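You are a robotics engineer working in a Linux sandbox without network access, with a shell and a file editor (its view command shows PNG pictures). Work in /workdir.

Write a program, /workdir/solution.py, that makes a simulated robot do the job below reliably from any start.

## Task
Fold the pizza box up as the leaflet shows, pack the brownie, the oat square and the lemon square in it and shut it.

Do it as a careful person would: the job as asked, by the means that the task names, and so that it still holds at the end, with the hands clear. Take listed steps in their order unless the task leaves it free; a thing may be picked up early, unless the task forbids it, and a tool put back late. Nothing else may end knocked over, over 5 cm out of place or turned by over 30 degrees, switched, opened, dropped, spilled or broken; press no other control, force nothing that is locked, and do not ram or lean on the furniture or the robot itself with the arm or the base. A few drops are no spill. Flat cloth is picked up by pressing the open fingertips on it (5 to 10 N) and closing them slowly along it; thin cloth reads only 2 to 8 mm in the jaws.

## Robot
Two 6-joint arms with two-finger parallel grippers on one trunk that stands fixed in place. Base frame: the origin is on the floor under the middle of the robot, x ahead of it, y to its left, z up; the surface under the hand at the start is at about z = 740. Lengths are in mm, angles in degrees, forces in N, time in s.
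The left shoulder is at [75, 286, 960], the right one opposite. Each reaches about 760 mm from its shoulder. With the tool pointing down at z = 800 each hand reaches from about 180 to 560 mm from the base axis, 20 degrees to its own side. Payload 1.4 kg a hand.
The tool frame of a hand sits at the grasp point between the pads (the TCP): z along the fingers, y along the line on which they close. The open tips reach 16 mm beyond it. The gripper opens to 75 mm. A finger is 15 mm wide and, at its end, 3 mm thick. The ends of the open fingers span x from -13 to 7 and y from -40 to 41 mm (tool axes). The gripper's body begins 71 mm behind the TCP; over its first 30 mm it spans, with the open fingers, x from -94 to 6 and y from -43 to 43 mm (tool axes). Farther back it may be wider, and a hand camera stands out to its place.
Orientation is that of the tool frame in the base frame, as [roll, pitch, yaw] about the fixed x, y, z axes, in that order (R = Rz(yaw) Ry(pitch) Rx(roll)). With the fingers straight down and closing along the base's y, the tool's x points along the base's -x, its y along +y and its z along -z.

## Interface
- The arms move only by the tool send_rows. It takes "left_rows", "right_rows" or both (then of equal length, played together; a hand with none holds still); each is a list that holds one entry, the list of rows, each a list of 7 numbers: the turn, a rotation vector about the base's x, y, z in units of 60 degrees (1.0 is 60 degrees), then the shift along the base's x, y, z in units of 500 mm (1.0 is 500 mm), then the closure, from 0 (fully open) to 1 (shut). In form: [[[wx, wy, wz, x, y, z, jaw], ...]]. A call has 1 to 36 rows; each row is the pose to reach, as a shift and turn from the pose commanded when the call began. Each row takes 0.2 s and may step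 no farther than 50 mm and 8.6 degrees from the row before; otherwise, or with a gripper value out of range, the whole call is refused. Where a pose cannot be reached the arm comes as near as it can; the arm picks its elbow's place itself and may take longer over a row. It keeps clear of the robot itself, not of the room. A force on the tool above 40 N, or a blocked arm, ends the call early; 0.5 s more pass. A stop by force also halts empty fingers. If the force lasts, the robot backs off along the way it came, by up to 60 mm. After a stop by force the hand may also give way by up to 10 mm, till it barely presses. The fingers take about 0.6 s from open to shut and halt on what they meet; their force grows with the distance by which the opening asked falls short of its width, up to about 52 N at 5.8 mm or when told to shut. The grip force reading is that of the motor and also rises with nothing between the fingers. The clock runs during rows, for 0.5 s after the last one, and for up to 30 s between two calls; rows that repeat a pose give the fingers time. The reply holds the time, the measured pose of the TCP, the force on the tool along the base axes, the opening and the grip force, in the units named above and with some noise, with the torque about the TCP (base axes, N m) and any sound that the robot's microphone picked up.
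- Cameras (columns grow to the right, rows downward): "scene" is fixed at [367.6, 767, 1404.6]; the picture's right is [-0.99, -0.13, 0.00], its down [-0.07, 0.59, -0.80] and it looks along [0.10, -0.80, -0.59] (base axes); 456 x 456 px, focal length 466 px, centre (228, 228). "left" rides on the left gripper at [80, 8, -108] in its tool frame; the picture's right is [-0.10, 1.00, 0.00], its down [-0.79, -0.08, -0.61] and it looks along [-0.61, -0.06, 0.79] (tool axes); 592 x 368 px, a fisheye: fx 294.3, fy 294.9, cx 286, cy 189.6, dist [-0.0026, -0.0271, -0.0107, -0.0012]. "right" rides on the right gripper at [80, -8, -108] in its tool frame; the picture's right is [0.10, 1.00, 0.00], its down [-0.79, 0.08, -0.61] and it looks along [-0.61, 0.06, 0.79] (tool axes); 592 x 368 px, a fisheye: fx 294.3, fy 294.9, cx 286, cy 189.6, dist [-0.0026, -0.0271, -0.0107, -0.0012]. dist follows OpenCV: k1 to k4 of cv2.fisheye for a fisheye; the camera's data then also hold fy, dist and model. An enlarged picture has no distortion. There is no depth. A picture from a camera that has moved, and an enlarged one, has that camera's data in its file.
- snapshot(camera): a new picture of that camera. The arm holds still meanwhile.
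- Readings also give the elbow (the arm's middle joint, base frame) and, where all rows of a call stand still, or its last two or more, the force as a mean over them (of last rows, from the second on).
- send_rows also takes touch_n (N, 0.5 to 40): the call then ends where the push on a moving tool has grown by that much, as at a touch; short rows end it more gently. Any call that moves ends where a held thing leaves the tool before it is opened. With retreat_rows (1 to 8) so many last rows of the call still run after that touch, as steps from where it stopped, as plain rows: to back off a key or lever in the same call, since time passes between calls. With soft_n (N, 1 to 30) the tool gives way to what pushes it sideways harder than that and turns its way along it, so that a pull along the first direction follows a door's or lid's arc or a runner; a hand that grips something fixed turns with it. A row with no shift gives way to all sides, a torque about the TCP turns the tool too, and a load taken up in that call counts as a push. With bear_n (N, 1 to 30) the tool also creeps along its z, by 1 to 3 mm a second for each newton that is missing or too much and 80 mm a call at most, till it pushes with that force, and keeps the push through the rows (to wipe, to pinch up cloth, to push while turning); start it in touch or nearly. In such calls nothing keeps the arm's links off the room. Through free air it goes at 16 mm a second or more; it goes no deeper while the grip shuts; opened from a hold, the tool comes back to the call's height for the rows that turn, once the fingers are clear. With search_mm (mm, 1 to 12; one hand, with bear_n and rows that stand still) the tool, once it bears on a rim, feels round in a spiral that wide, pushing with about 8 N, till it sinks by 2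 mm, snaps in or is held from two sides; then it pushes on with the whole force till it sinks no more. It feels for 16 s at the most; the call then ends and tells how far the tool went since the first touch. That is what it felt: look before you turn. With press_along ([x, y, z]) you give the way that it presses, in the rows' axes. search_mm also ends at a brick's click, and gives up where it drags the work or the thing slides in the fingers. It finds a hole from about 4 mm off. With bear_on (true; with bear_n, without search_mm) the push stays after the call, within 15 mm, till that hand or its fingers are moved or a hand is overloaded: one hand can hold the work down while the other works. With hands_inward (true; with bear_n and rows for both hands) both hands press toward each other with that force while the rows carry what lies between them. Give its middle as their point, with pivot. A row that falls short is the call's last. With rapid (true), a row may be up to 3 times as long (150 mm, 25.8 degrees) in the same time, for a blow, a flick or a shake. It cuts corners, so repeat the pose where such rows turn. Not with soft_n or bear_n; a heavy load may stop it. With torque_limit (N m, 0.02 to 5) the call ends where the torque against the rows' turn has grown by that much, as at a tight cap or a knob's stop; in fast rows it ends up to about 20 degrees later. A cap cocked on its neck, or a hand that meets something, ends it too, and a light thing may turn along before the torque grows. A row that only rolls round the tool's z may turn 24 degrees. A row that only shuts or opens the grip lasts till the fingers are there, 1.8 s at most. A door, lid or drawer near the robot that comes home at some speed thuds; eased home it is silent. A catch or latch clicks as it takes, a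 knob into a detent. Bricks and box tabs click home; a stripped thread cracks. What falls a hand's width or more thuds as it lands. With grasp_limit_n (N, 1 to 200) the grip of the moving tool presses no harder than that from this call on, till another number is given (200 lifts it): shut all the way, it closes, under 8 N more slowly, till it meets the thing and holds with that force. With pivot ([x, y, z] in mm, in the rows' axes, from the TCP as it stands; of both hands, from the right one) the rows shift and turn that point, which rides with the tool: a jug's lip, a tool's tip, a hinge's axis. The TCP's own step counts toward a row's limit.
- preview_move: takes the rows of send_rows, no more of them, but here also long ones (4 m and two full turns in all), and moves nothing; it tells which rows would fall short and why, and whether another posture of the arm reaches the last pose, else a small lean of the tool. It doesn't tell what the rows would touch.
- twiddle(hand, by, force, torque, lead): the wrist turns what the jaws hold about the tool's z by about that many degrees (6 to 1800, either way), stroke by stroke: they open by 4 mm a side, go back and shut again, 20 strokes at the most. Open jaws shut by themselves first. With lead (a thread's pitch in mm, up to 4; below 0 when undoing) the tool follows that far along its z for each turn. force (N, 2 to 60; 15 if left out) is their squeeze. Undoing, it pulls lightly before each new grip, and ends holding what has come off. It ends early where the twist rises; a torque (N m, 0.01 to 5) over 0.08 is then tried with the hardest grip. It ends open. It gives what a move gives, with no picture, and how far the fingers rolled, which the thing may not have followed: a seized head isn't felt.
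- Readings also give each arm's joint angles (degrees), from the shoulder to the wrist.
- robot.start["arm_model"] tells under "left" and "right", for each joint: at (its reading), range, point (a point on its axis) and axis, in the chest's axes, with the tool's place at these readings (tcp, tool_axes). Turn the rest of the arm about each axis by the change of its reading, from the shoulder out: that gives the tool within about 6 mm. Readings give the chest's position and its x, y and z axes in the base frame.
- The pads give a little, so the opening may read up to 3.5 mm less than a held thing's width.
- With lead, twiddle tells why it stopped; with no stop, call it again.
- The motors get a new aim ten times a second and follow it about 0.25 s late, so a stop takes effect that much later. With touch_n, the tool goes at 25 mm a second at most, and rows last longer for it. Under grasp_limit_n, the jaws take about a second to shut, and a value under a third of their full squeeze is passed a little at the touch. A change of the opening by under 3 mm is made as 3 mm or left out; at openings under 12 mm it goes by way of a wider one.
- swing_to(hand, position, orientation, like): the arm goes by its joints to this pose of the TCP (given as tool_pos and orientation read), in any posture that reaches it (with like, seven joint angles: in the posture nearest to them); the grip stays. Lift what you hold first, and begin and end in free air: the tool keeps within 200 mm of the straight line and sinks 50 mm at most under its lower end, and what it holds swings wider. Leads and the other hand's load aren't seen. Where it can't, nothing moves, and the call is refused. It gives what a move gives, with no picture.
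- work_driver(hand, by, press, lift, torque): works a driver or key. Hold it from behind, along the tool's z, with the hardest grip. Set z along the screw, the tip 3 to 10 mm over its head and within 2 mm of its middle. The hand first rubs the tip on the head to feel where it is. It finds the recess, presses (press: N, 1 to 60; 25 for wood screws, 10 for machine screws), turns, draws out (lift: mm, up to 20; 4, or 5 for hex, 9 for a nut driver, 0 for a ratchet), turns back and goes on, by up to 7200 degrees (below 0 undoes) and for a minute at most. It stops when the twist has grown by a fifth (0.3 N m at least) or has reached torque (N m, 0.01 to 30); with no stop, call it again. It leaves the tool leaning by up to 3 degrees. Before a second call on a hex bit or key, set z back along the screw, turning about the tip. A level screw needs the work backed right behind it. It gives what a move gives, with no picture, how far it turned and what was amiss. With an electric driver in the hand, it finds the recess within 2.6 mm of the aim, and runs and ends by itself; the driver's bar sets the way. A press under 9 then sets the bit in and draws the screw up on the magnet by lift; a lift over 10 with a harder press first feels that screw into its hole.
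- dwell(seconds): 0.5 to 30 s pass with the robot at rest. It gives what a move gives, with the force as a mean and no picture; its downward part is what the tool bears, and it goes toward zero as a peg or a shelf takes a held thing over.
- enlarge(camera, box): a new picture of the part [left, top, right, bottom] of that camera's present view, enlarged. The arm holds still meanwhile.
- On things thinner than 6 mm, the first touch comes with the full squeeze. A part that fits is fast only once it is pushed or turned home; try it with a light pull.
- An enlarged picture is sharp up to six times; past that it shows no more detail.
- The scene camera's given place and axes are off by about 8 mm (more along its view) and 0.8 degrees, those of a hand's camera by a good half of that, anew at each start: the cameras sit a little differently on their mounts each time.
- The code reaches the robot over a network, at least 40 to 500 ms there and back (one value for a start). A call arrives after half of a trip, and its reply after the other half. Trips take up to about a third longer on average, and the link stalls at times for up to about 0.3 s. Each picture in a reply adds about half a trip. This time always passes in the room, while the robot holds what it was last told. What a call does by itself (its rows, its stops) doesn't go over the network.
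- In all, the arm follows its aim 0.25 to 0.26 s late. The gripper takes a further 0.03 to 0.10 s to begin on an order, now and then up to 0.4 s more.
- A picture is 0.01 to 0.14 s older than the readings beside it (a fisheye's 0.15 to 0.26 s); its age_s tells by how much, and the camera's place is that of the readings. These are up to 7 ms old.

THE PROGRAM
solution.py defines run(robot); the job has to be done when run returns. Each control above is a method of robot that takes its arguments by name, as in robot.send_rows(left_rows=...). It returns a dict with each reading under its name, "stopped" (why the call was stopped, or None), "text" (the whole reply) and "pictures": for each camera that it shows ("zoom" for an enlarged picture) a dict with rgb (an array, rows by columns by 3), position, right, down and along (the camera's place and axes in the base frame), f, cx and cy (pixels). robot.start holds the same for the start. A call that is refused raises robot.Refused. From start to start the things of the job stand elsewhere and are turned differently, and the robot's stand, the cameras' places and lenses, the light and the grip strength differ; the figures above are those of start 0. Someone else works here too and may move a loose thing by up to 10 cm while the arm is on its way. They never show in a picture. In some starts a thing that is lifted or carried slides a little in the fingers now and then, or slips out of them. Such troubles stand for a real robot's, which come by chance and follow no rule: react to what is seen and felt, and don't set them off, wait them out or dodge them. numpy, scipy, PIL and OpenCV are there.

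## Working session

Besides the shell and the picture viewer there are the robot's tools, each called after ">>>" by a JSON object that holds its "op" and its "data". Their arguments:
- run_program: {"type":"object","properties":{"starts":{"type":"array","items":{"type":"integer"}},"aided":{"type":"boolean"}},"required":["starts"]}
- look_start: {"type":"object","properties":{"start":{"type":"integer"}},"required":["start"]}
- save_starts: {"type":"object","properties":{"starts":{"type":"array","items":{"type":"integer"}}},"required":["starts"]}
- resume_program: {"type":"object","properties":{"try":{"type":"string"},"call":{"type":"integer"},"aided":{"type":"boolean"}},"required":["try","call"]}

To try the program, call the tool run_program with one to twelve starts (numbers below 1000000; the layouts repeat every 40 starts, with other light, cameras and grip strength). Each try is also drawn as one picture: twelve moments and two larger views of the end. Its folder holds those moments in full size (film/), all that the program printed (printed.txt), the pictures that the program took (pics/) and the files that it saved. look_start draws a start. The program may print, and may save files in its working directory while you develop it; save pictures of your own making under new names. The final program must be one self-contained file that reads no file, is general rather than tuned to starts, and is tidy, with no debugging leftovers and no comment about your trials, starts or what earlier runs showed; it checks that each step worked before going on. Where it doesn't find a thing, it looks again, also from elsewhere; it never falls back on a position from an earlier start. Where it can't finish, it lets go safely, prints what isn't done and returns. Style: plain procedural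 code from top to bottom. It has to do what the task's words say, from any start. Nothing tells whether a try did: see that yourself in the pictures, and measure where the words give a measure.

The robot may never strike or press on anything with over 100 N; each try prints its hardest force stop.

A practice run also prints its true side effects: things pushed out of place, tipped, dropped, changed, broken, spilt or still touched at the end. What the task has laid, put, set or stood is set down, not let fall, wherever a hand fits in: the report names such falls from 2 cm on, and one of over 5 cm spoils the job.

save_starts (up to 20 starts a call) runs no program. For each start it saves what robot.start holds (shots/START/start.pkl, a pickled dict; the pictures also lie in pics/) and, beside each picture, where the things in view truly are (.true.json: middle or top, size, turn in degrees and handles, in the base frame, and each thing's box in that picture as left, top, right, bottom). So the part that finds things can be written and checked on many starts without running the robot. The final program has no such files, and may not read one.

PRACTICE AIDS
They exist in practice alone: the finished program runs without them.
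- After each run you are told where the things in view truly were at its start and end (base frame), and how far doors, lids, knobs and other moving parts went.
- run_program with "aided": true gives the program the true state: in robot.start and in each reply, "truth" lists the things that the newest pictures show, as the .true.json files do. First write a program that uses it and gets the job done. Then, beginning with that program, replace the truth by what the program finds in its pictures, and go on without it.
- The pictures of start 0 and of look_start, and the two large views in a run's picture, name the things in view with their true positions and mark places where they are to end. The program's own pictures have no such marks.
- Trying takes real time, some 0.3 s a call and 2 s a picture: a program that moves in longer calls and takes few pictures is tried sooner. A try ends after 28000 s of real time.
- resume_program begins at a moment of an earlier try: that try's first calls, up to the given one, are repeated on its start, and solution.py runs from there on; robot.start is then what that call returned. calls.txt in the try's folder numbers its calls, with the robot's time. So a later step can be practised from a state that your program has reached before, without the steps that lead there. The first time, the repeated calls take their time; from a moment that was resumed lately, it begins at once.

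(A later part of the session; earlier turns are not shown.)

```bash
cd /workdir; cat src/c_see.py src/d_look.py
```

```text
# ---------------------------------------------------------------- seeing the box

def borders(outline):
    """Outward normals and offsets of the sides of a convex outline."""
    P = np.array(outline, float)
    sides = np.roll(P, -1, 0) - P
    normals = sides[:, ::-1] * [1, -1] / norm(sides)[:, None]
    normals *= np.sign(((P - P.mean(0)) * normals).sum(1))[:, None]
    return normals, (normals * P).sum(1)


BORDERS = {name: borders(panel[3]) for name, panel in PANELS.items()}


def outside(name, P):
    return (P[..., :2] @ BORDERS[name][0].T - BORDERS[name][1]).max(-1)


def rim(name):
    """Points round a panel: x, y, the way out and the kind of edge (0 crease, 1 cut, 2 slot)."""
    P, rows = np.array(PANELS[name][3], float), []
    for a, b, out in zip(P, np.roll(P, -1, 0), BORDERS[name][0]):
        for p in np.linspace(a, b, int(norm(b - a) / 5) + 2)[1:-1]:
            if not (p[1] < -178 and 21 < abs(p[0]) < 62):
                rows.append([*p, *out, min(outside(other, p + out) for other in PANELS) > 0])
    if name == 'floor':
        rows += [[s * x, y, 0, out, 2] for s in SIDE for x in range(27, 57, 5) for y, out in ((-72.1, -1), (-76.6, 1))]
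    return np.array(rows, float)


RIMS = {name: rim(name) for name in PANELS}


def descendants(names):
    found = list(names)
    for name, panel in PANELS.items():
        if panel[0] in found and name not in found:
            found.append(name)
    return found


def colours(picture):
    """The smoothed picture, and the logarithms of red over green, blue over green and green."""
    rgb = cv2.GaussianBlur(picture['rgb'].astype('f4'), (0, 0), 0.8) + 6
    L = np.log(cv2.GaussianBlur(rgb, (0, 0), 0.9))
    return rgb, L - L[..., 1:2] * np.array([1, 0, 1], 'f4')


def table_colour(picture):
    """How a camera sees the table, which is the greenest thing in a picture of it."""
    tint = colours(picture)[1].reshape(-1, 3)
    tint = tint[(tint[:, 1] > 3.6) & (abs(tint[:, 0] - tint[:, 2]) < 0.6)]
    grey = tint[:, 0] + tint[:, 2]
    return np.median(tint[grey < np.percentile(grey, 6) + 0.08], 0)


def view_of(hand, picture):
    """A hand camera's picture, balanced on the green of the table, with the state of the arms."""
    (rgb, tint), balance, q = colours(picture), S['balance'][hand], read_joints(hand)
    red, light, blue = np.moveaxis(tint - balance, 2, 0)
    p, R = forward(hand, q, AS_READ)
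    U, _, V = np.linalg.svd(np.array([picture['right'], picture['down'], picture['along']]).T)
    return dict(hand=hand, lens={k: picture[k] for k in ('f', 'fy', 'cx', 'cy', 'dist')},
                mount=((picture['position'] - p) @ R, R.T @ U @ V), q=q, lag=S[hand]['sent'] - q, tau=weight_torques(hand, q),
                arms=np.array([balls(h, true_joints(h), opening(h)) for h in (hand, OTHER[hand])]),
                warmth=(rgb[..., 0] * np.exp(-balance[0]) - 0.85 * rgb[..., 1]) * np.exp(-balance[1]),
                shade=np.log(rgb[..., 0]), tint=np.dstack([red, blue, light]),
                table=((red + blue < 0.09) & (abs(red - blue) < 0.4) & (red < 0.17) & (light > -1.4)).astype('f4'),
                card=((red > 0.22) & (blue < -0.04)).astype('f4'))


def camera(view, errors=None):
    """Where the camera truly was, and its axes."""
    hand, (c, C) = view['hand'], view['mount']
    errors = S['errors'][hand] if errors is None else errors
    p, R = forward(hand, view['q'] + misreading(hand, view['q'], view['lag'], errors, view['tau']), errors)
    return p + R @ (c + errors[4, :3]), R @ rot(np.radians(errors[4, 3:])) @ C


def project(lens, eye, P):
    d = (P - eye[0]) @ eye[1]
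    r = np.hypot(d[..., 0], d[..., 1]) + 1e-9
    t = np.minimum(np.arctan2(r, d[..., 2]), 1.3)
    scale = t * np.polyval([*lens['dist'][::-1], 1], t * t) / r
    return d[..., :2] * scale[..., None] * [lens['f'], lens['fy']] + [lens['cx'] - 0.5, lens['cy'] - 0.5]


def sample(image, U):
    return map_coordinates(image, [U[..., 1], U[..., 0]], order=1, mode='nearest')


def in_picture(U):
    return (abs(U[..., 1] - 184) < 179) & (np.hypot(U[..., 0] - 286, U[..., 1] - 190) < 280)


def behind_chest(eye, P):
    at = np.clip((857 - P[..., 2]) / np.maximum(eye[..., 2] - P[..., 2], 1), 0, 1)
    return np.minimum(P[..., 0], P[..., 0] + at * (eye[..., 0] - P[..., 0])) < 163


def behind_arms(arms, eye, P):
    """Which points the robot hides from the eye."""
    C, radii = arms.reshape(-1, 3) - eye, np.tile(RADII, len(arms)) + 4
    C, radii = C[norm(C) > 62], radii[norm(C) > 62]
    far = norm(P - eye)[:, None]
    along = (P - eye) / far @ C.T
    hit = ((C * C).sum(1) - along ** 2 < radii ** 2) & (along > 0) & (along < far + radii)
    return hit.any(1) | behind_chest(eye, P)


def card_ahead(frames, eye, P, margin):
    """How far before each point its line of sight first meets a panel (very negative: it meets none)."""
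    first = np.full(len(P), -1e4)
    for name, (R, t) in frames.items():
        a, d = (eye - t) @ R, (P - eye) @ R
        s = (1.5 - a[2]) / (d[:, 2] + 1e-9)
        hit = (s > 0) & (outside(name, a + s[:, None] * d) < margin)
        first = np.where(hit, np.maximum(first, (1 - s) * norm(d)), first)
    return first


def edges(view, eye, place, angles, names):
    """The edges of some panels that the camera can see, and where they should be in its picture."""
    frames, spot, parts = panel_frames(angles), (eye[0] - place[0]) @ place[1], []
    for name in names:
        (R, t), E = frames[name], RIMS[name]
        local = (spot - t) @ R
        face, out = np.sign(local[2] - 1.5), np.c_[E[:, 2:4], np.zeros(len(E))]
        blunt = (E[:, 4] == 1) & (((local[:2] - E[:, :2]) * E[:, 2:4]).sum(1) > 0) & (R[2, 2] < 0.8)
        flat = np.c_[E[:, :2], np.where(blunt, 1.5, 1.5 + 1.5 * face)]
        across = np.cross(np.cross(UP, out), flat - local)
        across *= (np.sign((across * (out - 0.15 * face * UP)).sum(1)) / (norm(across) + 1e-9))[:, None]
        parts.append((np.full(len(E), list(PANELS).index(name)), flat, E[:, 4], flat @ R.T + t, across @ R.T))
    panel, flat, kind, P, across = (np.concatenate(column) for column in zip(*parts))
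    world = P @ place[1].T + place[0]
    U = project(view['lens'], eye, world)
    normal = project(view['lens'], eye, world + across @ place[1].T) - U
    skyline = (card_ahead(frames, spot, P + 5 * across, 0) < -9e3) | (kind == 2)
    seen = (in_picture(U) & ~behind_arms(view['arms'], eye[0], world) & (skyline | (kind > 0))
            & (card_ahead(frames, spot, P - 0.5 * across, 2) < np.where(kind == 2, 5, 16)))
    found = dict(panel=panel, flat=flat, kind=kind, U=U, normal=normal / (norm(normal)[:, None] + 1e-9), skyline=skyline)
    return {key: value[seen] for key, value in found.items()}


def profiles(image, E, steps):
    return sample(image, E['U'][:, None] + E['normal'][:, None] * steps[:, None])


def snap(view, E, reach):
    """Keep the edge points where the card ends within so many pixels, and move them there."""
    steps = np.arange(-reach - 1.25, reach + 1.3, 0.25)
    v = profiles(view['warmth'], E, steps)
    drop = (v[:, :-10] - v[:, 10:]) / (v[:, :-10] + v[:, 10:] + 0.5)
    k = ((v[:, :-10] - v[:, 10:]) * (drop > 0.06) * (1 - 0.3 * abs(steps[5:-5]) / reach)).argmax(1)
    good = E['skyline'] & (k > 0) & (k < drop.shape[1] - 1)
    moved = dict(E, U=E['U'] + E['normal'] * steps[5:-5][k][:, None])
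    return {key: value[good] for key, value in moved.items()}


def misfit(view, eye, place, frames, E):
    R, t = (np.array(column)[E['panel']] for column in zip(*frames.values()))
    U = project(view['lens'], eye, (times(R, E['flat']) + t) @ place[1].T + place[0])
    return ((U - E['U']) * E['normal']).sum(1)


def fit(view, place, angles, names, hinges=(), slack=1, reaches=(14, 7, 4, 2.5, 2.5), shift=30):
    """Bring the box, and some of its hinges, onto its skyline in a picture. Also gives the edge points that agree."""
    eye, x = camera(view), np.zeros(6 + len(hinges))
    spread = np.r_[shift, shift, slack, 0.15 * slack, 0.15 * slack, shift / 4, [5] * len(hinges)]

    def state(x):
        return ((place[0] + x[:3], rot(np.radians(x[3:6])) @ place[1]),
                dict(angles, **{name: angles[name] + change for name, change in zip(hinges, x[6:])}))

    def residuals(x):
        moved, bent = state(x)
        d = misfit(view, eye, moved, panel_frames(bent), E) / scale
        return np.r_[d / np.sqrt(1 + d * d / 2) * np.where(E['kind'] > 0, 0.5, 0.25), x / spread]

    for reach in reaches:
        expected = edges(view, eye, *state(x), names)
        E, scale = snap(view, expected, reach), reach / 3.5
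        x = least_squares(residuals, x, x_scale=spread, max_nfev=8).x
    place, angles = state(x)
    close = abs(misfit(view, eye, place, panel_frames(angles), E)) < 1.3
    return place, angles, {key: value[close] for key, value in E.items()}, close.sum() / (expected['skyline'].sum() + 20)


def search(views, place, angles, names, far, turned):
    """The pose near `place` at which the box best covers the card in the pictures and leaves the table free."""
    frames = panel_frames(angles)
    inner = card_points(angles, [name for name in PANELS if name not in names])[::11]
    ring = np.mgrid[-170:171:16, -230:370:16, 0:1].reshape(3, -1).T.astype(float)
    gap = cKDTree(card_points(angles)[:, :2]).query(ring[:, :2])[0]
    ring, parts = ring[(gap > 8) & (gap < 40)], []
    for view in views:
        eye = camera(view)
        free = ring[card_ahead(frames, (eye[0] - place[0]) @ place[1], ring, 5) < -9e3]
        vote = view['card'] - view['table']
        parts += [(view['lens'], eye, inner, vote), (view['lens'], eye, free, -vote)]
    best = spot_of(place)
    for step, spin, steps, spins in ((18, 6, int(far / 18), int(turned / 6)), (6, 2, 2, 2)):
        tries = best + np.mgrid[-steps:steps + 1, -steps:steps + 1, -spins:spins + 1].reshape(3, -1).T * [step, step, spin]
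        R, score = inverse(turn(UP, tries[:, 2])), 0
        for lens, eye, P, vote in parts:
            U = project(lens, eye, P @ R + np.c_[tries[:, :2], np.full(len(tries), TABLE)][:, None])
            column, row = np.clip(U[..., 0], 0, 591).astype(int), np.clip(U[..., 1], 0, 367).astype(int)
            score = score + (vote[row, column] * in_picture(U)).sum(1)
        best = tries[score.argmax()]
    return placed(*best)


def evidence(view, angles, names):
    """How well the picture bears out some panels at these angles."""
    eye, steps = camera(view), np.arange(-3, 3.1, 1)
    E = edges(view, eye, S['place'], angles, names)
    warmth, shade = profiles(view['warmth'], E, steps), profiles(view['shade'], E, steps)
    inner, outer = warmth[:, :2].mean(1), warmth[:, -2:].mean(1)
    ends = np.clip((inner - outer) / (inner + 0.1) / 0.45, 0, 1)
    line = np.clip(np.maximum(shade[:, 0], shade[:, -1]) - shade[:, 2:5].mean(1), 0, 0.3) / 0.3
    P = from_box(card_points(angles, [name for name in PANELS if name not in names])[::3])
    U = project(view['lens'], eye, P)
    return (np.where(E['skyline'], ends, line) - 0.4).sum() - 0.5 * sample(view['table'], U[in_picture(U)]).sum()


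def locate(view, choices=()):
    """Find the box in a picture. Each choice is a list of ways in which some hinges may now stand."""
    doubtful = descendants([name for options in choices for name in options[0]])
    known = [name for name in PANELS if name not in doubtful]
    place, _, _, quality = fit(view, S['place'], S['angles'], known)
    if quality < 0.7:
        again = fit(view, search([view], S['place'], S['angles'], known, 130, 36), S['angles'], known)
        place = again[0] if again[3] > quality else place
    before, angles, S['place'] = S['place'], dict(S['angles']), place
    for options in choices:
        names = descendants(options[0])
        angles.update(max(options, key=lambda option: evidence(view, dict(angles, **option), names)))
    if angles['inner wall'] == LATCHED['inner wall']:
        angles.update(LATCHED)
    hinges = [name for name, panel in PANELS.items() if angles[name] != LATCHED.get(name)
              and (angles[name] > 5 or angles.get(panel[0], 0) > 60)]
    place, angles, _, quality = fit(view, place, angles, PANELS, hinges, 1, (4, 2.5, 2.5))
    S['place'] = before
    return placed(*spot_of(place)), angles, quality


def calibrate(views):
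    """Fit the arms' errors and the blank's pose to the edge points found in pictures of the flat blank."""
    frames, start = panel_frames({}), spot_of(S['place'])
    free = ERROR_SPREAD > 0

    def state(x):
        errors = {hand: ERRORS.copy() for hand in HANDS}
        for hand, part in zip(HANDS, np.split(x[3:], 2)):
            errors[hand][free] += part * ERROR_SPREAD[free]
        return placed(*(start + 20 * x[:3])), errors

    def residuals(x):
        place, errors = state(x)
        d = [misfit(view, camera(view, errors[view['hand']]), place, frames, view['edges']) for view in views]
        astray = [(forward(hand, Q_USUAL + misreading(hand, Q_USUAL, errors=errors[hand]), errors[hand])[0]
                   - forward(hand, Q_USUAL, AS_READ)[0]) / 4 for hand in HANDS]
        return np.concatenate([x] + astray + [v * np.sqrt(16 / len(v) / (1 + np.mean(v * v) / 9) ** 0.5) for v in d])

    return state(least_squares(residuals, np.zeros(3 + 2 * free.sum()), max_nfev=12).x)


# ---------------------------------------------------------------- looking round

LEANS = np.array([turn(UP, a) @ turn(Y_AXIS, lean) @ turn(UP, spin - a) @ DOWN for lean in (0, 15, 28, 40, 50)
                  for a in (range(0, 360, 30) if lean else [0]) for spin in range(0, 360, 30)])
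GAZE = np.array([-0.37, 0, 0.929])  # in the tool frame: the middle of what the camera sees past the fingers
GRID = np.dstack([*(np.mgrid[:MAP_SHAPE[0], :MAP_SHAPE[1]] * CELL + MAP_CORNER[:, None, None]), np.full(MAP_SHAPE, TABLE)])


def snapshot(hand):
    return view_of(hand, call('snapshot', camera=hand)['pictures'][hand])


def viewpoints(hand, target, distance, points):
    """Safe poses that aim the camera at a target: joint angles, slant of the gaze and which points it sees."""
    lens, (c, C) = S['cameras'][hand]
    eye = target - distance * LEANS @ GAZE
    Q, margin = backward(hand, eye - LEANS @ c, LEANS)
    R, eye, Q = LEANS[margin > 5], eye[margin > 5], Q[margin > 5]
    B = balls(hand, Q, 75)
    safe = np.min([room(B), off_card(B), off_body(hand, aimed_balls(hand, Q, 75)), apart(B, arm_now(OTHER[hand])) - 12], 0) > 18
    R, eye, Q = R[safe], eye[safe, None], Q[safe]
    U = project(lens, (eye, R @ C), points)
    across, row = abs(U[..., 0] - 286), U[..., 1]
    free = (row < 145) | ((across < 55) & (row < 265)) | (across > row - 60)
    return Q, np.degrees(np.arccos(-(R @ GAZE)[:, 2])), in_picture(U) & free & ~behind_chest(eye, points)


def go_and_see(hand, q):
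    p, R = forward(hand, q)
    travel(hand, pose(p + R @ TIP, R, 75), wait=2)
    return snapshot(hand)


def rim_points(names):
    frames = panel_frames(S['angles'])
    return from_box(np.vstack([np.c_[RIMS[name][::2, :2], 0 * RIMS[name][::2, 0]] @ frames[name][0].T + frames[name][1]
                               for name in names]))


def look(choices=(), names=('floor',), slant=0, only=None):
    """Find the box anew, with these panels in view; from other places too, if the first picture is not clear."""
    names, tried = descendants([name for options in choices for name in options[0]]) or names, []
    hand = only or min(HANDS, key=lambda hand: norm(fingertips(hand) - S['place'][0]))
    for n in range(6):
        if not only:
            hand = OTHER[hand] if n in (2, 4) else hand
            attempt(park, OTHER[hand])
        wanted = rim_points(names)
        points, target = np.vstack([wanted, rim_points(PANELS)]), (wanted.min(0) + wanted.max(0)) / 2
        Q, slants, seen = (np.concatenate(part) for part in zip(
            *[viewpoints(hand, target, distance + 25 * n, points) for distance in (250, 310)]))
        if not len(Q):
            continue
        score = (seen[:, :len(wanted)].mean(1) + 0.6 * seen[:, len(wanted):].mean(1) - 0.008 * abs(slants - slant)
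                 - 0.12 * abs(Q - S[hand]['aim']).max(1) - sum(norm(Q - q) < 0.6 for q in tried))
        tried.append(Q[score.argmax()])
        try:
            place, angles, quality = locate(go_and_see(hand, tried[-1]), choices)
        except Setback:
            recover()
            continue
        if quality > 0.5:
            moved = norm(place[0] - S['place'][0]) > 45
            S['place'], S['angles'] = place, angles
            if not moved:
                return
    raise Unfinished('the box cannot be seen')


def approach(hand, waypoint):
    """Go to a waypoint over the box, and check from there that the box still lies where it did."""
    travel(hand, on_box([waypoint])[0], wait=1)
    view = snapshot(hand)
    place, _, agreeing, quality = fit(view, S['place'], S['angles'], PANELS, reaches=(6, 3, 2.5), shift=2)
    if quality < 0.25 and len(agreeing['U']) / max(quality, 1e-3) > 70:
        raise Setback('the box has moved')
    if quality > 0.5:
        S['place'] = placed(*spot_of(place))


def distances(taken):
    return cv2.distanceTransform((~taken).astype('u1'), cv2.DIST_L2, 5) * CELL


def under_box(margin):
    return cKDTree(from_box(card_points(S['angles']))[:, :2]).query(
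        GRID[..., :2], distance_upper_bound=margin)[0] < margin


def map_table(views):
    """Map the table's front edge and what stands on it: low to the right of the box, higher to the left and behind."""
    seen, green, P = np.zeros(MAP_SHAPE), np.zeros(MAP_SHAPE), GRID.reshape(-1, 3)
    for view in views:
        eye = camera(view)
        U = project(view['lens'], eye, P)
        visible = in_picture(U) & (norm(P - eye[0]) < 750)
        visible[visible] = ~behind_arms(view['arms'], eye[0], P[visible])
        seen += visible.reshape(MAP_SHAPE)
        green += (visible & (sample(view['table'], U) > 0.7)).reshape(MAP_SHAPE)
    green = cv2.morphologyEx((green > 0.3 * seen).astype('u1'), cv2.MORPH_OPEN, np.ones((4, 4))) > 0
    x, y = GRID[..., 0], GRID[..., 1] - S['place'][0][1]
    columns = green.any(0) & (abs(y[0]) < 420)
    S['edge'] = np.percentile(x[green.argmax(0), 0][columns], 30) - CELL / 2
    taken = ~green & ~under_box(11) & (x > S['edge'] + 25)
    taken = cv2.morphologyEx(taken.astype('u1'), cv2.MORPH_OPEN, np.ones((4, 4))) > 0
    S['things'] = [(distances(taken), 772), (distances(taken & (y > 0)), 845),
                   (distances(taken & (y > 60) & (x > S['edge'] + 390)), 940), (distances(taken & (x > S['edge'] + 520)), 1000)]


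def survey_poses(hand, dice):
    """Poses, as unlike each other as can be, from which the camera sees much of the flat blank."""
    points, options = rim_points(PANELS), []
    for _ in range(8):
        target = from_box([dice.uniform(-60, 60) - 25 * SIGN[hand], dice.uniform(-70, 230), 0])
        Q, slants, seen = viewpoints(hand, target, dice.uniform(230, 330), points)
        options.append(Q[(seen.mean(1) > 0.5) & (slants < 48)])
    options, chosen, route = np.vstack(options), [S[hand]['aim']], [S[hand]['aim']]
    for _ in range(10):
        chosen.append(options[norm((options[:, None] - chosen) * [2, 2, 2, 1, 1.3, 0.8]).min(1).argmax()])
    chosen = chosen[1:]
    while chosen:
        route.append(chosen.pop(int(abs(np.array(chosen) - route[-1]).max(1).argmin())))
    return route[1:]


def match_blank(view, far, slack):
    place = search([view], S['place'], S['angles'], PANELS, far, 0.4 * far) if far else S['place']
    _, _, view['edges'], view['quality'] = fit(view, place, S['angles'], PANELS, slack=slack, reaches=(20, 12, 7, 4, 2.5))


def survey():
    """Find the flat blank, calibrate both arms on pictures of it and map the table."""
    pictures = S['robot'].start['pictures']
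    S['balance'] = {hand: table_colour(pictures[hand]) for hand in HANDS}
    views = [view_of(hand, pictures[hand]) for hand in HANDS]
    S['cameras'] = {view['hand']: (view['lens'], view['mount']) for view in views}
    dice = np.random.default_rng(0)
    for _ in range(3):
        S['place'] = search(views[-4:], S['place'], S['angles'], PANELS, 200, 60)
        unknown = ~under_box(45)
        S['things'] = [(distances(unknown & (GRID[..., 1] < S['place'][0][1])), 790),
                       (distances(unknown & (GRID[..., 1] > S['place'][0][1])), 850),
                       (distances(unknown & (GRID[..., 0] > np.where(GRID[..., 1] > S['place'][0][1], 520, 660))), 1000)]
        views = []
        for hand in HANDS:
            attempt(park, OTHER[hand])
            for q in survey_poses(hand, dice):
                attempt(lambda: views.append(go_and_see(hand, q)))
        attempt(lambda: views.append(go_and_see('right', backward('right', np.array([370, -200, 985]), DOWN)[0])))
        for far, slack in ((54, 20), (0, 5)):
            for view in views:
                match_blank(view, far, slack)
            good = [view for view in views if view['quality'] > 0.55]
            S['place'], S['errors'] = calibrate(good)
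        sound = [view['hand'] for view in good if np.std(misfit(
            view, camera(view), S['place'], panel_frames({}), view['edges'])) < 2.5]
        if min(sound.count(hand) for hand in HANDS) >= 8:
            for hand in HANDS:
                S[hand]['aim'] = true_joints(hand)
            map_table(views)
            return
        S['errors'] = {hand: ERRORS for hand in HANDS}
    raise Unfinished('the flat box cannot be found')
```

```bash
cd /workdir; cat src/e_fold.py
```

```text
# ---------------------------------------------------------------- shifting the box and holding it down

def on_table(points):
    """How far behind the table's front edge these points of the box are."""
    return from_box(points)[..., 0].min() - S['edge']


def slide(places, low):
    """Poses in the box frame of a hand that slides the box through these places."""
    return [pose(to_box(c + R @ low['p']), S['place'][1].T @ R @ low['R'], low['w'], F=low['F']) for c, R in places]


def raised_sides():
    return [s for s, name in SIDE.items() if S['angles'][name + ' side'] > 50]


def drag_grips():
    """Ways to take hold of the box, each with its drawback: by a side wall, or by pressing on it while it is flat."""
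    grips = []
    for s, y, tilt, spin in product(raised_sides(), (0, -30, 30), (0, 15, -15, 30, -30), (90, 270)):
        angle = S['angles'][SIDE[s] + ' side']
        grips.append((abs(tilt) / 5 + abs(y) / 15, pose([s * (76.5 + 27 * cosd(angle)), y, 1.5 + 27 * sind(angle)],
                      turn(Y_AXIS, s * (90 - angle)) @ leaning(tilt, 0, spin), 0, F=-2 * UP)))
    return grips or [(abs(pitch) / 5 + abs(y - 70) / 15, pose([0, y, 3], turn(UP, spin) @ turn(Y_AXIS, pitch) @ DOWN, 66, F=-12 * UP))
                     for y, pitch, spin in product((20, 70, 170), (0, 20, -20), range(0, 360, 30))]


def drag(target):
    """Slide the box to a place, or part of the way there."""
    here = spot_of(S['place'])
    for part in (1, 0.5, 0.25):
        stops, plans = [placed(*(here + (target - here) * t)) for t in np.linspace(0, part, 4)], []
        for hand, (drawback, grip) in product(HANDS, drag_grips()):
            way = slide(stops, grip)
            above = [shifted(k, -55 * k['R'][:, 2], F=0 * UP, w=max(k['w'], 30)) for k in (way[0], way[-1])]
            score = min(merit(hand, way + above)[0], on_table([k['p'] for k in way]) - 0.4 * grip['w'], 30)
            if score > 0:
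                score = min(score, merit(hand, [above[0], way[0]], [SIDE[s] + ' side' for s in raised_sides()])[0])
            plans.append((score - drawback, hand, way, above))
        score, hand, way, above = best_of(plans)
        if score > 5:
            break
    if score < -5:
        raise Setback('the box cannot be dragged')
    first, last, wide = way[0], way[-1], above[0]['w']
    pull = np.zeros(3) if raised_sides() else 5 * (last['p'] - first['p']) / max(norm(last['p'] - first['p']), 8)
    park(OTHER[hand])
    approach(hand, above[0])
    work(hand, [shifted(first, -10 * first['R'][:, 2], F=0 * UP, w=wide), dict(first, F=0 * UP, w=wide), dict(first, n=5)],
         grasp_limit_n=200)
    if raised_sides() and not 1 < opening(hand) < 7:
        raise Setback('the side wall is not in the jaws')
    work(hand, [dict(k, F=k['F'] + pull) for k in way], step=10, swing=2)
    work(hand, [dict(last, n=2), dict(last, F=0 * UP, w=wide, n=4), above[1]])
    S['place'] = stops[-1]


def free_places(ideal):
    """Where the box is, and where it can be slid without touching anything, nearest to the ideal place first."""
    here, P = spot_of(S['place']), card_points(S['angles'])[::4]
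    turns = np.arange(-24, 25, 12) + ideal[2] if raised_sides() else here[2:]
    spots = np.array(list(product(np.arange(-60, 91, 15) + ideal[0], np.arange(-120, 121, 15) + ideal[1], turns)))
    spots = np.vstack([here, spots[np.abs(spots - here).max(1) > 8]])
    gaps = []
    for t in np.linspace(0, 1, 6):
        at = here + t * (spots - here)
        Q = P[:, :2] @ inverse(turn(UP, at[:, 2]))[:, :2, :2] + at[:, None, :2]
        gaps.append(np.min([Q[..., 0] - 136] + [on_map(distances, Q) + 99 * (TABLE + P[:, 2] > top + 8)
                                                for distances, top in S['things']], (0, 2)))
    free = (np.min(gaps, 0) >= min(gaps[0][0] - 2, 8)) & (gaps[-1] >= 14)
    free[0] = gaps[0][0] > 2 or not free.any()
    cost = norm((spots - ideal) * [1, 0.5, 2.2]) * (np.arange(len(spots)) > 0) - (np.arange(len(spots)) == 0)
    return spots[free][cost[free].argsort()]


def arrange(ideal, planner, *arguments):
    """Plan a step, after sliding the box to a place that suits it, if need be."""
    for enough in (13, 8, 6, 4, 2, None):
        place, plans = S['place'], []
        for spot in free_places(np.array(ideal, float))[:60] if enough else [spot_of(place)]:
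            S['place'] = placed(*spot)
            here = norm(spot - spot_of(place)) < 1
            plan = planner(*arguments)
            plans.append((plan[0] + 4 * here, here, spot, plan))
            if plan[0] > (enough or 0 if here else 17 - len(plans) / 5):
                break
        S['place'] = place
        _, here, spot, plan = best_of(plans)
        if plan[0] < (enough or 0) - 5 and len(plans) > 1:
            here, spot = False, plans[1][2]
        if here and plan[0] > -3:
            return plan[1:]
        if here:
            break
        attempt(drag, spot)
        look()
    raise Unfinished('the arms do not reach the box')


def holds(hand, spots, press, turns=LEANS):
    """Ways to press on the box with shut fingers at one of the spots: score, spot, turn and balls."""
    turns, spots = np.tile(turns, (len(spots), 1, 1)), np.repeat(spots, len(turns), 0)
    c, R = from_box(spots), S['place'][1] @ turns
    Q, margin = backward(hand, c - R @ TIP, R)
    usable = (margin > 6) & ((c[:, 0] > S['edge'] + 15) | (press == 0))
    spots, turns, c, Q, margin = (v[usable] for v in (spots, turns, c, Q, margin))
    B, aimed = balls(hand, Q, 0), aimed_balls(hand, Q, 0, overshoot(hand, Q, c, -press * UP))
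    score = np.min([(margin - 3) * 3, room(B) * 2, off_body(hand, aimed) * 2], 0)
    for lift in (0, 25, 50):
        score[score > 10] = np.minimum(score[score > 10], 3 * off_card(B[score > 10] + lift * UP))
    return [v[score > 10] for v in (score, spots, turns, B, aimed)]


def best_hold(options, other):
    """The hold that keeps best clear of the other arm."""
    score, spots, turns, B, aimed = options
    if other is None or not len(score):
        return -99, None
    gap = np.minimum(apart(B, other), apart(aimed, other)) - 15
    total = np.minimum(np.minimum(score, gap), 36) + 0.02 * (np.minimum(score, 60) + np.minimum(gap, 60))
    return total.max(), pose(spots[total.argmax()], turns[total.argmax()], 0)


def hold_down(hand, hold, press):
    park(OTHER[hand])
    approach(hand, shifted(hold, 65 * UP))
    work(hand, [shifted(hold, 10 * UP), hold, dict(hold, F=-press * UP)], grasp_limit_n=20)


def range_of(name, low, high):
    return [{name: angle} for angle in range(low, high + 1, 2)]


# ---------------------------------------------------------------- sides, wings and the lid's flap

# Each of them: the middle of its crease, its length, the least and the best angle for it to rest at, and its last fold.
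FLAPS = {'left side': ((-76.5, 0), 45.4, 85, 87.5, 168), 'right side': ((76.5, 0), 45.4, 85, 87.5, 168),
         'left lid wing': ((-72, 215), 37.8, 48, 57, 115), 'right lid wing': ((72, 215), 37.8, 48, 57, 115),
         'lid flap': ((0, 280.4), 38.1, 89, 103, 173)}


def flap_grip(name, side, pitch, shift):
    """How a hand stands astride a flap: `side` tells which finger is the inner one."""
    inward = -np.array([*PANELS[name][2], 0.0])
    R = np.array([np.cross(inward * side, -UP), inward * side, -UP]).T @ turn(Y_AXIS, pitch)
    return dict(crease=np.array([*FLAPS[name][0], 1.5]) + shift * np.cross(UP, inward), inward=inward,
                length=FLAPS[name][1], side=side, R=R, heel=-4 * np.sign(pitch), soft='lid' in name)


def astride(g, a, z, tilt, span, w, press=0, along=0, finger=1, n=0):
    """The inner fingertip (finger -1: the outer) a inside the crease and z over it; a tilt lifts the outer one."""
    return pose(g['crease'] + a * g['inward'] + z * UP, turn(np.cross(UP, g['inward']), tilt) @ g['R'], w,
                (g['heel'], finger * g['side'] * (span / 2 + 1), 14), along * g['inward'] - press * UP, n)


def ratchet(hand, g, start, slope, squeeze):
    """With one finger on the crease, take the flap's edge on the other and tilt it up, a little more each time."""
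    L, tilts = g['length'], (30, 45, 48, 57)[sum(start > angle for angle in (12, 20, 30)):3 + g['soft']]
    wide = L + 13
    both = astride(g, 6 - wide / 2, 0, -3.4, wide, wide, 18, finger=0)
    approach(hand, astride(g, 7, 60, 6, wide, wide))
    work(hand, [astride(g, 7, 12, -3.4, wide, wide), dict(both, F=0 * UP, n=2), both], wait=1, grasp_limit_n=20)
    felt = rotvec(S['place'][1].T @ forward(hand, true_joints(hand))[1] @ both['R'].T) @ np.cross(UP, g['inward'])
    level = np.clip(np.degrees(felt), -4, 4) - slope
    work(hand, [astride(g, 7, 1.5, level, wide, wide, 17, 2, n=2), astride(g, 1 + 6 * (start > 30), 1.5, level, L, L - 1, 17, 1, n=4)], wait=1)
    for tilt in tilts:
        a = 3 if tilt < 50 else 8
        work(hand, [astride(g, a - 1, 1.5, level, L, 0, 17, 2)], wait=5,
             grasp_limit_n=squeeze * (6.5 if g['soft'] and start < 3 and tilt < 40 else 10))
        span = opening(hand)
        work(hand, [astride(g, a, 1.5, tilt, span, 0, 17, 2 * (tilt < 40))], swing=5)
        slipped = opening(hand) < max(span - 9, 0.6 * L)
        work(hand, [astride(g, a, 1.5, tilt, wide, wide, 17, n=3)])
        if slipped or tilt == tilts[-1]:
            break
        work(hand, [astride(g, 3 + 5 * (tilt > 46), 1.5, level, wide, wide, 17)])
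    work(hand, [astride(g, a, 1.5, tilt - 10, wide, wide, 5), astride(g, 15, 10, 10, wide, wide),
                astride(g, 25, 20, 2, 75, 75, n=3), astride(g, 25, 60, 2, 75, 75)])


def stroke_way(g, start, end, top=42, press=17):
    """Fold a raised flap over with the outer finger while the inner one holds the box down.

    The ways: lifting the flap's edge on the pad, folding it on once the edge can slide there, and going back.
    """
    L = g['length']
    a = min(68 - L * cosd(start), L + 11)

    def point(angle, r):
        return np.array([-r * cosd(angle) - 1.5 * sind(angle), r * sind(angle) - 1.5 * cosd(angle)])

    def polar(v):
        return norm(v), np.degrees(np.arctan2(v[1], -v[0]))

    last = min(end, 90 + top)
    (d0, e0), (d1, e1) = polar(point(start, L) - [a, 1.5]), polar(point(last, L) - [a, 1.5])
    first_depth, last_depth = d0 * sind(e0 - 2), max(8, d1 * sind(e1 - top))
    lift, fold = [astride(g, a, 55, 2, 75, 75), astride(g, a, 10, 2, 75, 75), astride(g, a, 1.5, 2, 75, 75, n=2),
                  astride(g, a, 1.5, 2, 75, 75, press)], []
    for t in np.linspace(0, 1, int((last - start) / 6) + 1):
        angle, depth = start + t * (last - start), first_depth + t * (last_depth - first_depth)
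        d, e = polar(point(angle, L) - [a, 1.5])
        w, tilt = np.sqrt(d * d - depth * depth) - 1, min(top, e - np.degrees(np.arcsin(depth / d)))
        (lift if angle - tilt < 64 else fold).append(astride(g, a, 1.5, tilt, w, w, press, 3))
    for i, angle in enumerate(np.linspace(last, end, int((end - last) / 4) + 1)[1:]):
        tip = point(angle, L - last_depth)
        d, e = polar(tip - [a, 3])
        w, tilt = d - 2, min(top, e)
        fold.append(astride(g, *tip, tilt, w, w, min(22, press + (angle - last) / 1.5), 7 * (180 - angle) / 45, -1, 1 if i else 3))
    back = [astride(g, a, 1.5, b, v, v, 12, n=1) for b, v in np.linspace([tilt, w], [top, 75], 7)]
    return lift, fold, ([astride(g, a, 1.5, tilt, w, w, 12)] + back[1:]
                        + [astride(g, a, 1.5, top, 75, 75), astride(g, a, 45, top - 10, 75, 75)])


def stroke(hand, g, start, end, dwell=0):
    lift, fold, back = stroke_way(g, start, end)
    approach(hand, lift[0])
    work(hand, lift[1:], swing=5, grasp_limit_n=8 if g['soft'] else 11)
    work(hand, fold, wait=1 + int(5 * dwell), swing=3, grasp_limit_n=30)
    work(hand, back)


def plan_flap(name):
    plans, (L, _, _, end) = [(-99,)], FLAPS[name][1:]
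    for pitch, shift, side in product((0, 12, -12, 24, -24), (0, -14, 14, -27, 27), (1, -1)):
        oddity = abs(pitch) / 3 + abs(shift) / 9
        if 24 - oddity > best_of(plans)[0]:
            g = flap_grip(name, side, pitch, shift)
            lift, fold, back = stroke_way(g, 70, end)
            way = [astride(g, 7, 60, 6, L + 13, L + 13), astride(g, 7, 1.5, -5, L + 13, L + 13, 17),
                   astride(g, 5, 1.5, 48 + 7 * g['soft'], L, L, 17)] + (lift + fold)[::-4] + back[-3::2]
            for hand in HANDS:
                score = min(merit(hand, way, descendants([name]))[0], on_table([k['p'] for k in way]) - 15, 24)
                plans.append((score - oddity, hand, g))
    return best_of(plans)


def fold_flap(name, ideal):
    """Fold a flap beyond its angle, in stages, until it springs back to that angle. A fold that is held sets further."""
    (least, best, end), grips = FLAPS[name][2:], cycle([(3.8, 1), (3.2, 0.8), (4.6, 1), (3.8, 0.6), (5.2, 1.4)])
    for n in range(14):
        hand, g = arrange(ideal, plan_flap, name)
        start = S['angles'][name]
        park(OTHER[hand])
        if start < (30 if not g['soft'] else 47 if n % 3 else 41):
            attempt(ratchet, hand, g, start, *next(grips))
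        elif start < 66 and end > 140:
            attempt(stroke, hand, g, start, 115 if start < 50 else 140)
        else:
            end += 2 * attempt(stroke, hand, g, start, min(end, 175), np.clip((best - max(start + 1.5, 84)) / 0.7, 0, 10))
        look([range_of(name, -4, 110)], slant=25 * (start < 30))
        if S['angles'][name] > least - max(n - 6, 0):
            return
    raise Unfinished('the %s does not stay folded' % name)


# ---------------------------------------------------------------- the ears

def ear_name(sx, sy):
    return SIDE[sx] + (' front ear' if sy < 0 else ' back ear')


def push_way(sx, twist, slant):
    """Push a front ear square with the shut fingers, which turn along by `twist`; and the way back.

    The tips lead, low down and rising, so that the side wall is not pushed over and the ear's corner clears the creases.
    """
    lean, start = cosd(S['angles'][SIDE[sx] + ' side']), min(S['angles'][ear_name(sx, -1)], 0) - 22

    def at(e, up=0, push=1):
        out, ahead = np.array([-sx * sind(e), -cosd(e), 0]), np.array([-sx * cosd(e), sind(e), 0])
        spin = np.clip(e, min(twist, 45), twist)
        R = turn(np.cross(ahead, UP), 12 + slant * max(sind(e - spin), 0)) @ leaning(0, 0, 90 - sx * spin)
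        hinge = np.array([sx * (76.5 + 15 * lean), -78.25, np.interp(e, [0, 30, 105], [11, 14, 27]) + 42 * lean * max(sind(e), 0)])
        return pose(hinge + 44 * out - np.interp(e - spin, [-50, 0, 30, 60], [9, 5, 8, 13]) * ahead + up * UP, R, 0,
                    F=push * np.interp(e, [0, 20, 100], [0, 1, 2.6]) * ahead)

    return [at(start, 55), at(start)] + [at(e) for e in np.arange(100, start, -9)[::-1]] + [
        at(80, 0, 0), at(55, 0, 0), at(30, 0, 0), at(30, 50, 0)]


def ear_way(sx, sy, start, pitch, end):
    """Sweep an ear round with the inner finger and pinch it against its side wall; and how to let it go."""
    def at(e, up=0):
        z = np.interp(e, [25, 100, 140], [13, 26, 23])
        edge = 7 + (43 - z) * np.tan(np.radians(pitch)) if sy > 0 else 6 + (41 - z) * np.tan(np.radians(41 - pitch))
        lean = cosd(S['angles'][SIDE[sx] + ' side']) * np.interp(e, [98, 124], [1, -0.2])
        r, wall = np.interp(e, [20, 70, 110, 150], [43, 37, 37, 43]), 76.5 + 30 * lean
        inner = wall - r * sind(e) + 1.5 * cosd(e) + 5 * np.clip(3 * cosd(e), 0, 1)
        w = max(wall + 1.5 + np.interp(e, [98, 124], [18, 0]) - inner, 13)
        push = np.interp(e, [start + 16, start + 50, 110, 135], [0, 2, 2.5, 0]) * np.array([-sx * cosd(e), -sy * sind(e), 0])
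        y = 78.25 + r * cosd(e) + 1.5 * sind(e) + edge
        return pose([sx * (inner + w / 2), sy * y, z + r * lean * max(sind(e), 0) + up],
                    leaning(pitch, sx * np.interp(e, [25, 75], [12, 0]), 90), w, F=push)

    start = min(start - 16 - 8 * (start < 16), 55)
    sweep = [at(start, 52), at(start)] + [at(e) for e in np.arange(end, start, -8)[::-1]]
    outer, side = sweep[-1]['p'] + [6.5 * sx, 0, 0], np.sign(sx * sweep[-1]['R'][0, 1])
    return sweep, [pose(outer + [sx * out, 0, up], leaning(pitch, sx * (w - 13) / 5, 90), w, (0, side * w / 2, 14), n=n)
                   for w, out, up, n in [(w, 0, 0, 1) for w in range(20, 64, 7)] + [(68, 2, 0, 2), (68, 2, 45, 0)]]


def plan_ear(sx, sy):
    spots = [(-sx * x, -sy * y, 3) for x, y in product((0, 20, 38), (45, 68) if sy < 0 else (45, 108))]
    start, plans = S['angles'][ear_name(sx, sy)], [(-99,)]
    pushes = [(push_way(sx, twist, slant), (80 - twist) / 12 + (12 - slant) / 5)
              for twist, slant in product((80, 60, 45, 32), (12, 0))] if sy < 0 and start < 35 else []
    for hand in HANDS:
        own = [(*merit(hand, sweep[::2] + release[-2:]), pitch) for pitch in (0, 10, 20)
               for sweep, release in [ear_way(sx, sy, 40 if pushes else start, pitch, 166)]]
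        if best_of(own)[0] > max(best_of(plans)[0], 0):
            options, first = holds(OTHER[hand], spots, 22), [(99, [], [])]
            if pushes:
                first = [(min(score, 36) - oddity, B, way) for way, oddity in pushes for score, B in [merit(hand, way[::3])]]
            ease, before, push = best_of(first)
            for score, B, pitch in own:
                if min(ease, score) > 0:
                    clear, hold = best_hold(options, np.array([*before, *B]))
                    plans.append((min(min(score, 36) - (pitch / 10 if sy > 0 else (20 - pitch) / 8), clear, ease),
                                  hand, push, pitch, hold))
    return best_of(plans)


def sweep_ear(sx, sy, end, hand, push, pitch, hold):
    hold_down(OTHER[hand], hold, 22)
    sweep, release = ear_way(sx, sy, 40 if push else S['angles'][ear_name(sx, sy)], pitch, end)
    approach(hand, (push + sweep)[0])
    if push:
        work(hand, push[1:-4])
        work(hand, push[-4:])
    work(hand, sweep[not push:-5], grasp_limit_n=200)
    work(hand, sweep[-5:], wait=1)
    work(hand, release)
    park(hand)
    lift_off(OTHER[hand])


def fold_ear(sx, sy, ideal):
    name = ear_name(sx, sy)
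    for end in (166, 168, 170, 172, 172):
        attempt(sweep_ear, sx, sy, end, *arrange(ideal, plan_ear, sx, sy))
        look([range_of(name, -20, 110), range_of(SIDE[sx] + ' side', 60, 94), range_of(name, -20, 110)])
        if S['angles'][name] > 82:
            return
    raise Unfinished('the %s does not stay folded' % name)


# ---------------------------------------------------------------- the front wall

FRONT = [{'front wall': a, 'wall top': 0.42 * b, 'inner wall': 0.58 * b}
         for a in range(0, 77, 4) for b in range(0, 131, 10) if b < 3 * a + 5]
FRONT.append({name: LATCHED[name] for name in FRONT[0]})


def tip_way(sx, lean, cam, angle=45):
    """Clamp a side wall, tip the tray onto its front strip, so that the table bends that, and set it down."""
    R = leaning(-lean, 0, 90 * cam)
    grip, hinge = np.array([78 * sx, -15, 20]), np.array([0, -81.6, 0])

    def at(a, press):
        return pose(hinge + turn(X_AXIS, a) @ (grip - hinge), turn(X_AXIS, a) @ R, 0, F=-press * UP)

    up = [at(a, 4) for a in np.linspace(0, angle, 7)[1:]]
    return ([pose(grip + 65 * UP, R, 45), pose(grip, R, 45), pose(grip, R, 0, n=5)], up,
            up[-2::-1] + [at(0, 0), pose(grip, R, 35, n=3), pose(grip + 65 * UP, R, 35)])


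def plan_tip():
    plans = []
    for hand, sx, lean, cam in product(HANDS, SIDE, (5, 12, 18), (1, -1)):
        ways = tip_way(sx, lean, cam)
        score = min(merit(hand, ways[0] + ways[1])[0], on_table([0, -115, 0]), 30)
        plans.append((score - abs(lean - 15) / 5 - 4 * (cam < 0), hand, ways))
    return best_of(plans)


def tip_tray(hand, ways):
    park(OTHER[hand])
    approach(hand, ways[0][0])
    work(hand, ways[0][1:], grasp_limit_n=200)
    if not 1 < opening(hand) < 6:
        raise Setback('the side wall is not in the jaws')
    work(hand, ways[1], swing=4)
    work(hand, ways[2], swing=4)


def strip_point(front, top, r):
    """(y, z) on the outer face of the inner wall, r from its crease, with the front wall and the top folded so far."""
    def along(a):
        return np.array([-cosd(a), sind(a)])

    return [-81.6, 1.5] + 47 * along(front) + 6.7 * along(front + top / 2) + r * along(front + top) + 1.5 * along(front + top - 90)


def roll_way(pitch, x, tilt):
    """For the right hand: raise the front strip, push it up and over the ears, and fold the inner wall down."""
    R, front = leaning(0, pitch), S['angles']['front wall']
    top = S['angles']['wall top'] + S['angles']['inner wall']

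    def at(y, z, w, finger, F=(0, 0), n=0, tilt=0):
        return pose([x, y, z], turn(X_AXIS, tilt) @ R, w, (4, -finger * w / 2, 14), (0, *F), n)

    def against(a, b):
        return strip_point(a, b, 46) - [0, 14] if a + b < 90 else strip_point(a, b, 32)

    rise = []
    if front < 32:
        y, z = against(front, top)
        rise = [at(y - 12, z + 55, 70, -1), at(y - 12, max(z, 4), 70, -1), at(y, max(z, 4), 70, -1, (2.5, 0))]
        for a in np.linspace(front, 86, 9)[1:]:
            rise.append(at(*against(a, top + 0.35 * (a - front)), np.interp(a, [25, 60], [70, 45]), -1,
                           (np.interp(a, [20, 90], [3, 3.5]), np.interp(a, [20, 70], [1.5, 0]))))
        rise += [at(*against(65, 18), 45, -1), at(*against(42, 6), 45, -1), at(*against(42, 6) + [0, 55], 45, -1)]
        front, top = 42, 6
    if front + top < 128:
        last = max(top, 34)
        over = [at(*against(front, top) + [-14, 55], 4, 1, n=4), at(*against(front, top) + [-14, 0], 4, 1)]
        over += [at(*against(front + t * (81 - front), top + t * (last - top)) - [5, 0], w, 1, (f, 0))
                 for t, w, f in ((0.27, 8, 1), (0.54, 24, 2), (0.79, 40, 2.5), (1, 56, 3))]
        over += [at(*strip_point(80, b, 32) - [4 * cosd(b), 0], 62, 1, np.array([cosd(b), -sind(b)]) * (2.5 + b / 18))
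                 for b in np.linspace(last, 98, 6)[1:]]
    else:
        y, z = strip_point(front, 0, -13)
        over = [at(y - 14, z + 70, 70, -1, tilt=tilt), at(y - 14, z, 70, -1, tilt=tilt)]
        over += [at(*strip_point(a, 0, -13), 66, -1, ((a - front) / 7, 0), tilt=tilt) for a in np.linspace(front, 88, 4)]
        over += [at(-84, 42, 46, -1, (5, 0), tilt=tilt - 5), at(-84, 42, 46, -1, (4, 0), tilt=14)]
    down = [at(*strip_point(np.interp(b, [100, 148], [80 if front + top < 128 else 90, 90]), b, 32), min(w, over[-1]['w']),
               1, (-g, -f), 2) for b, w, g, f in
            ((110, 62, 2, 8), (124, 56, 3, 8), (136, 42, 2, 8), (148, 30, 0, 7), (160, 21, 0, 5), (172, 14, 0, 4), (180, 8, 0, 3))]
    return rise, over, down


def plan_roll():
    plans = [(-99,)]
    for s, hand in SIDE.items():
        own = []
        for pitch, x, tilt in product((10, 22, 35), (10, 35), (35, 24) if sum(map(S['angles'].get, FRONT[0])) >= 128 else [35]):
            ways = [sided(s, way) for way in roll_way(pitch, x, tilt)]
            own.append((*merit(hand, sum(ways, [])), ways, (35 - pitch) / 10 + (35 - x) / 20 + (35 - tilt) / 3))
        if best_of(own)[0] > best_of(plans)[0]:
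            floor = holds(OTHER[hand], [(x * s, y, 3) for x in (-35, -20, 0, 20) for y in (10, 30, 50)], 20)
            wall = holds(OTHER[hand], [(-48 * s, -75.5, 66)], 30, LEANS[(abs(LEANS[:, 0, 1]) > 0.8) & (LEANS[:, 2, 2] < -0.85)])
            for score, B, ways, oddity in own:
                if score > 0:
                    (clear, hold), (free, seat) = best_hold(floor, B[-18::2]), best_hold(wall, B[-1:])
                    plans.append((min(score, clear, free + 4, 30) - oddity, hand, ways, hold, seat))
    return best_of(plans)


def roll_over(hand, ways, hold, seat):
    """Roll the inner wall over the ears, pinch the double wall and press it down till its tabs click home."""
    holder, (rise, over, down) = OTHER[hand], ways
    hold_down(holder, hold, 20)
    approach(hand, (rise + over)[0])
    work(hand, (rise + over)[1:], grasp_limit_n=200)
    work(hand, down)
    work(hand, [dict(down[-1], w=0, n=6)], grasp_limit_n=8)
    lift_off(holder)
    if not 7 < opening(hand) < 14:
        raise Setback('the inner wall is not down')
    travel(holder, on_box([shifted(seat, 30 * UP)])[0])
    seat = shifted(seat, -14 * UP)
    with suppress(Setback):
        work(holder, [seat] + [dict(seat, F=-press * UP, n=3) for press in (8, 15, 21, 27)], wait=3)
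    lift_off(holder, 50)
    park(holder)
    lift_off(hand, w=35)


def fold_front(ideal):
    clicks, seated = S['clicks'], 0
    for _ in range(7):
        if S['angles']['front wall'] < 9:
            attempt(tip_tray, *arrange(ideal, plan_tip))
        else:
            seated += attempt(roll_over, *arrange(ideal, plan_roll))
        if S['clicks'] >= clicks + 2:
            S['angles'].update(LATCHED)
            return look()
        look([FRONT], slant=25)
        if seated > 1 and S['angles']['inner wall'] == LATCHED['inner wall']:
            return
    raise Unfinished('the front wall does not lock')
```

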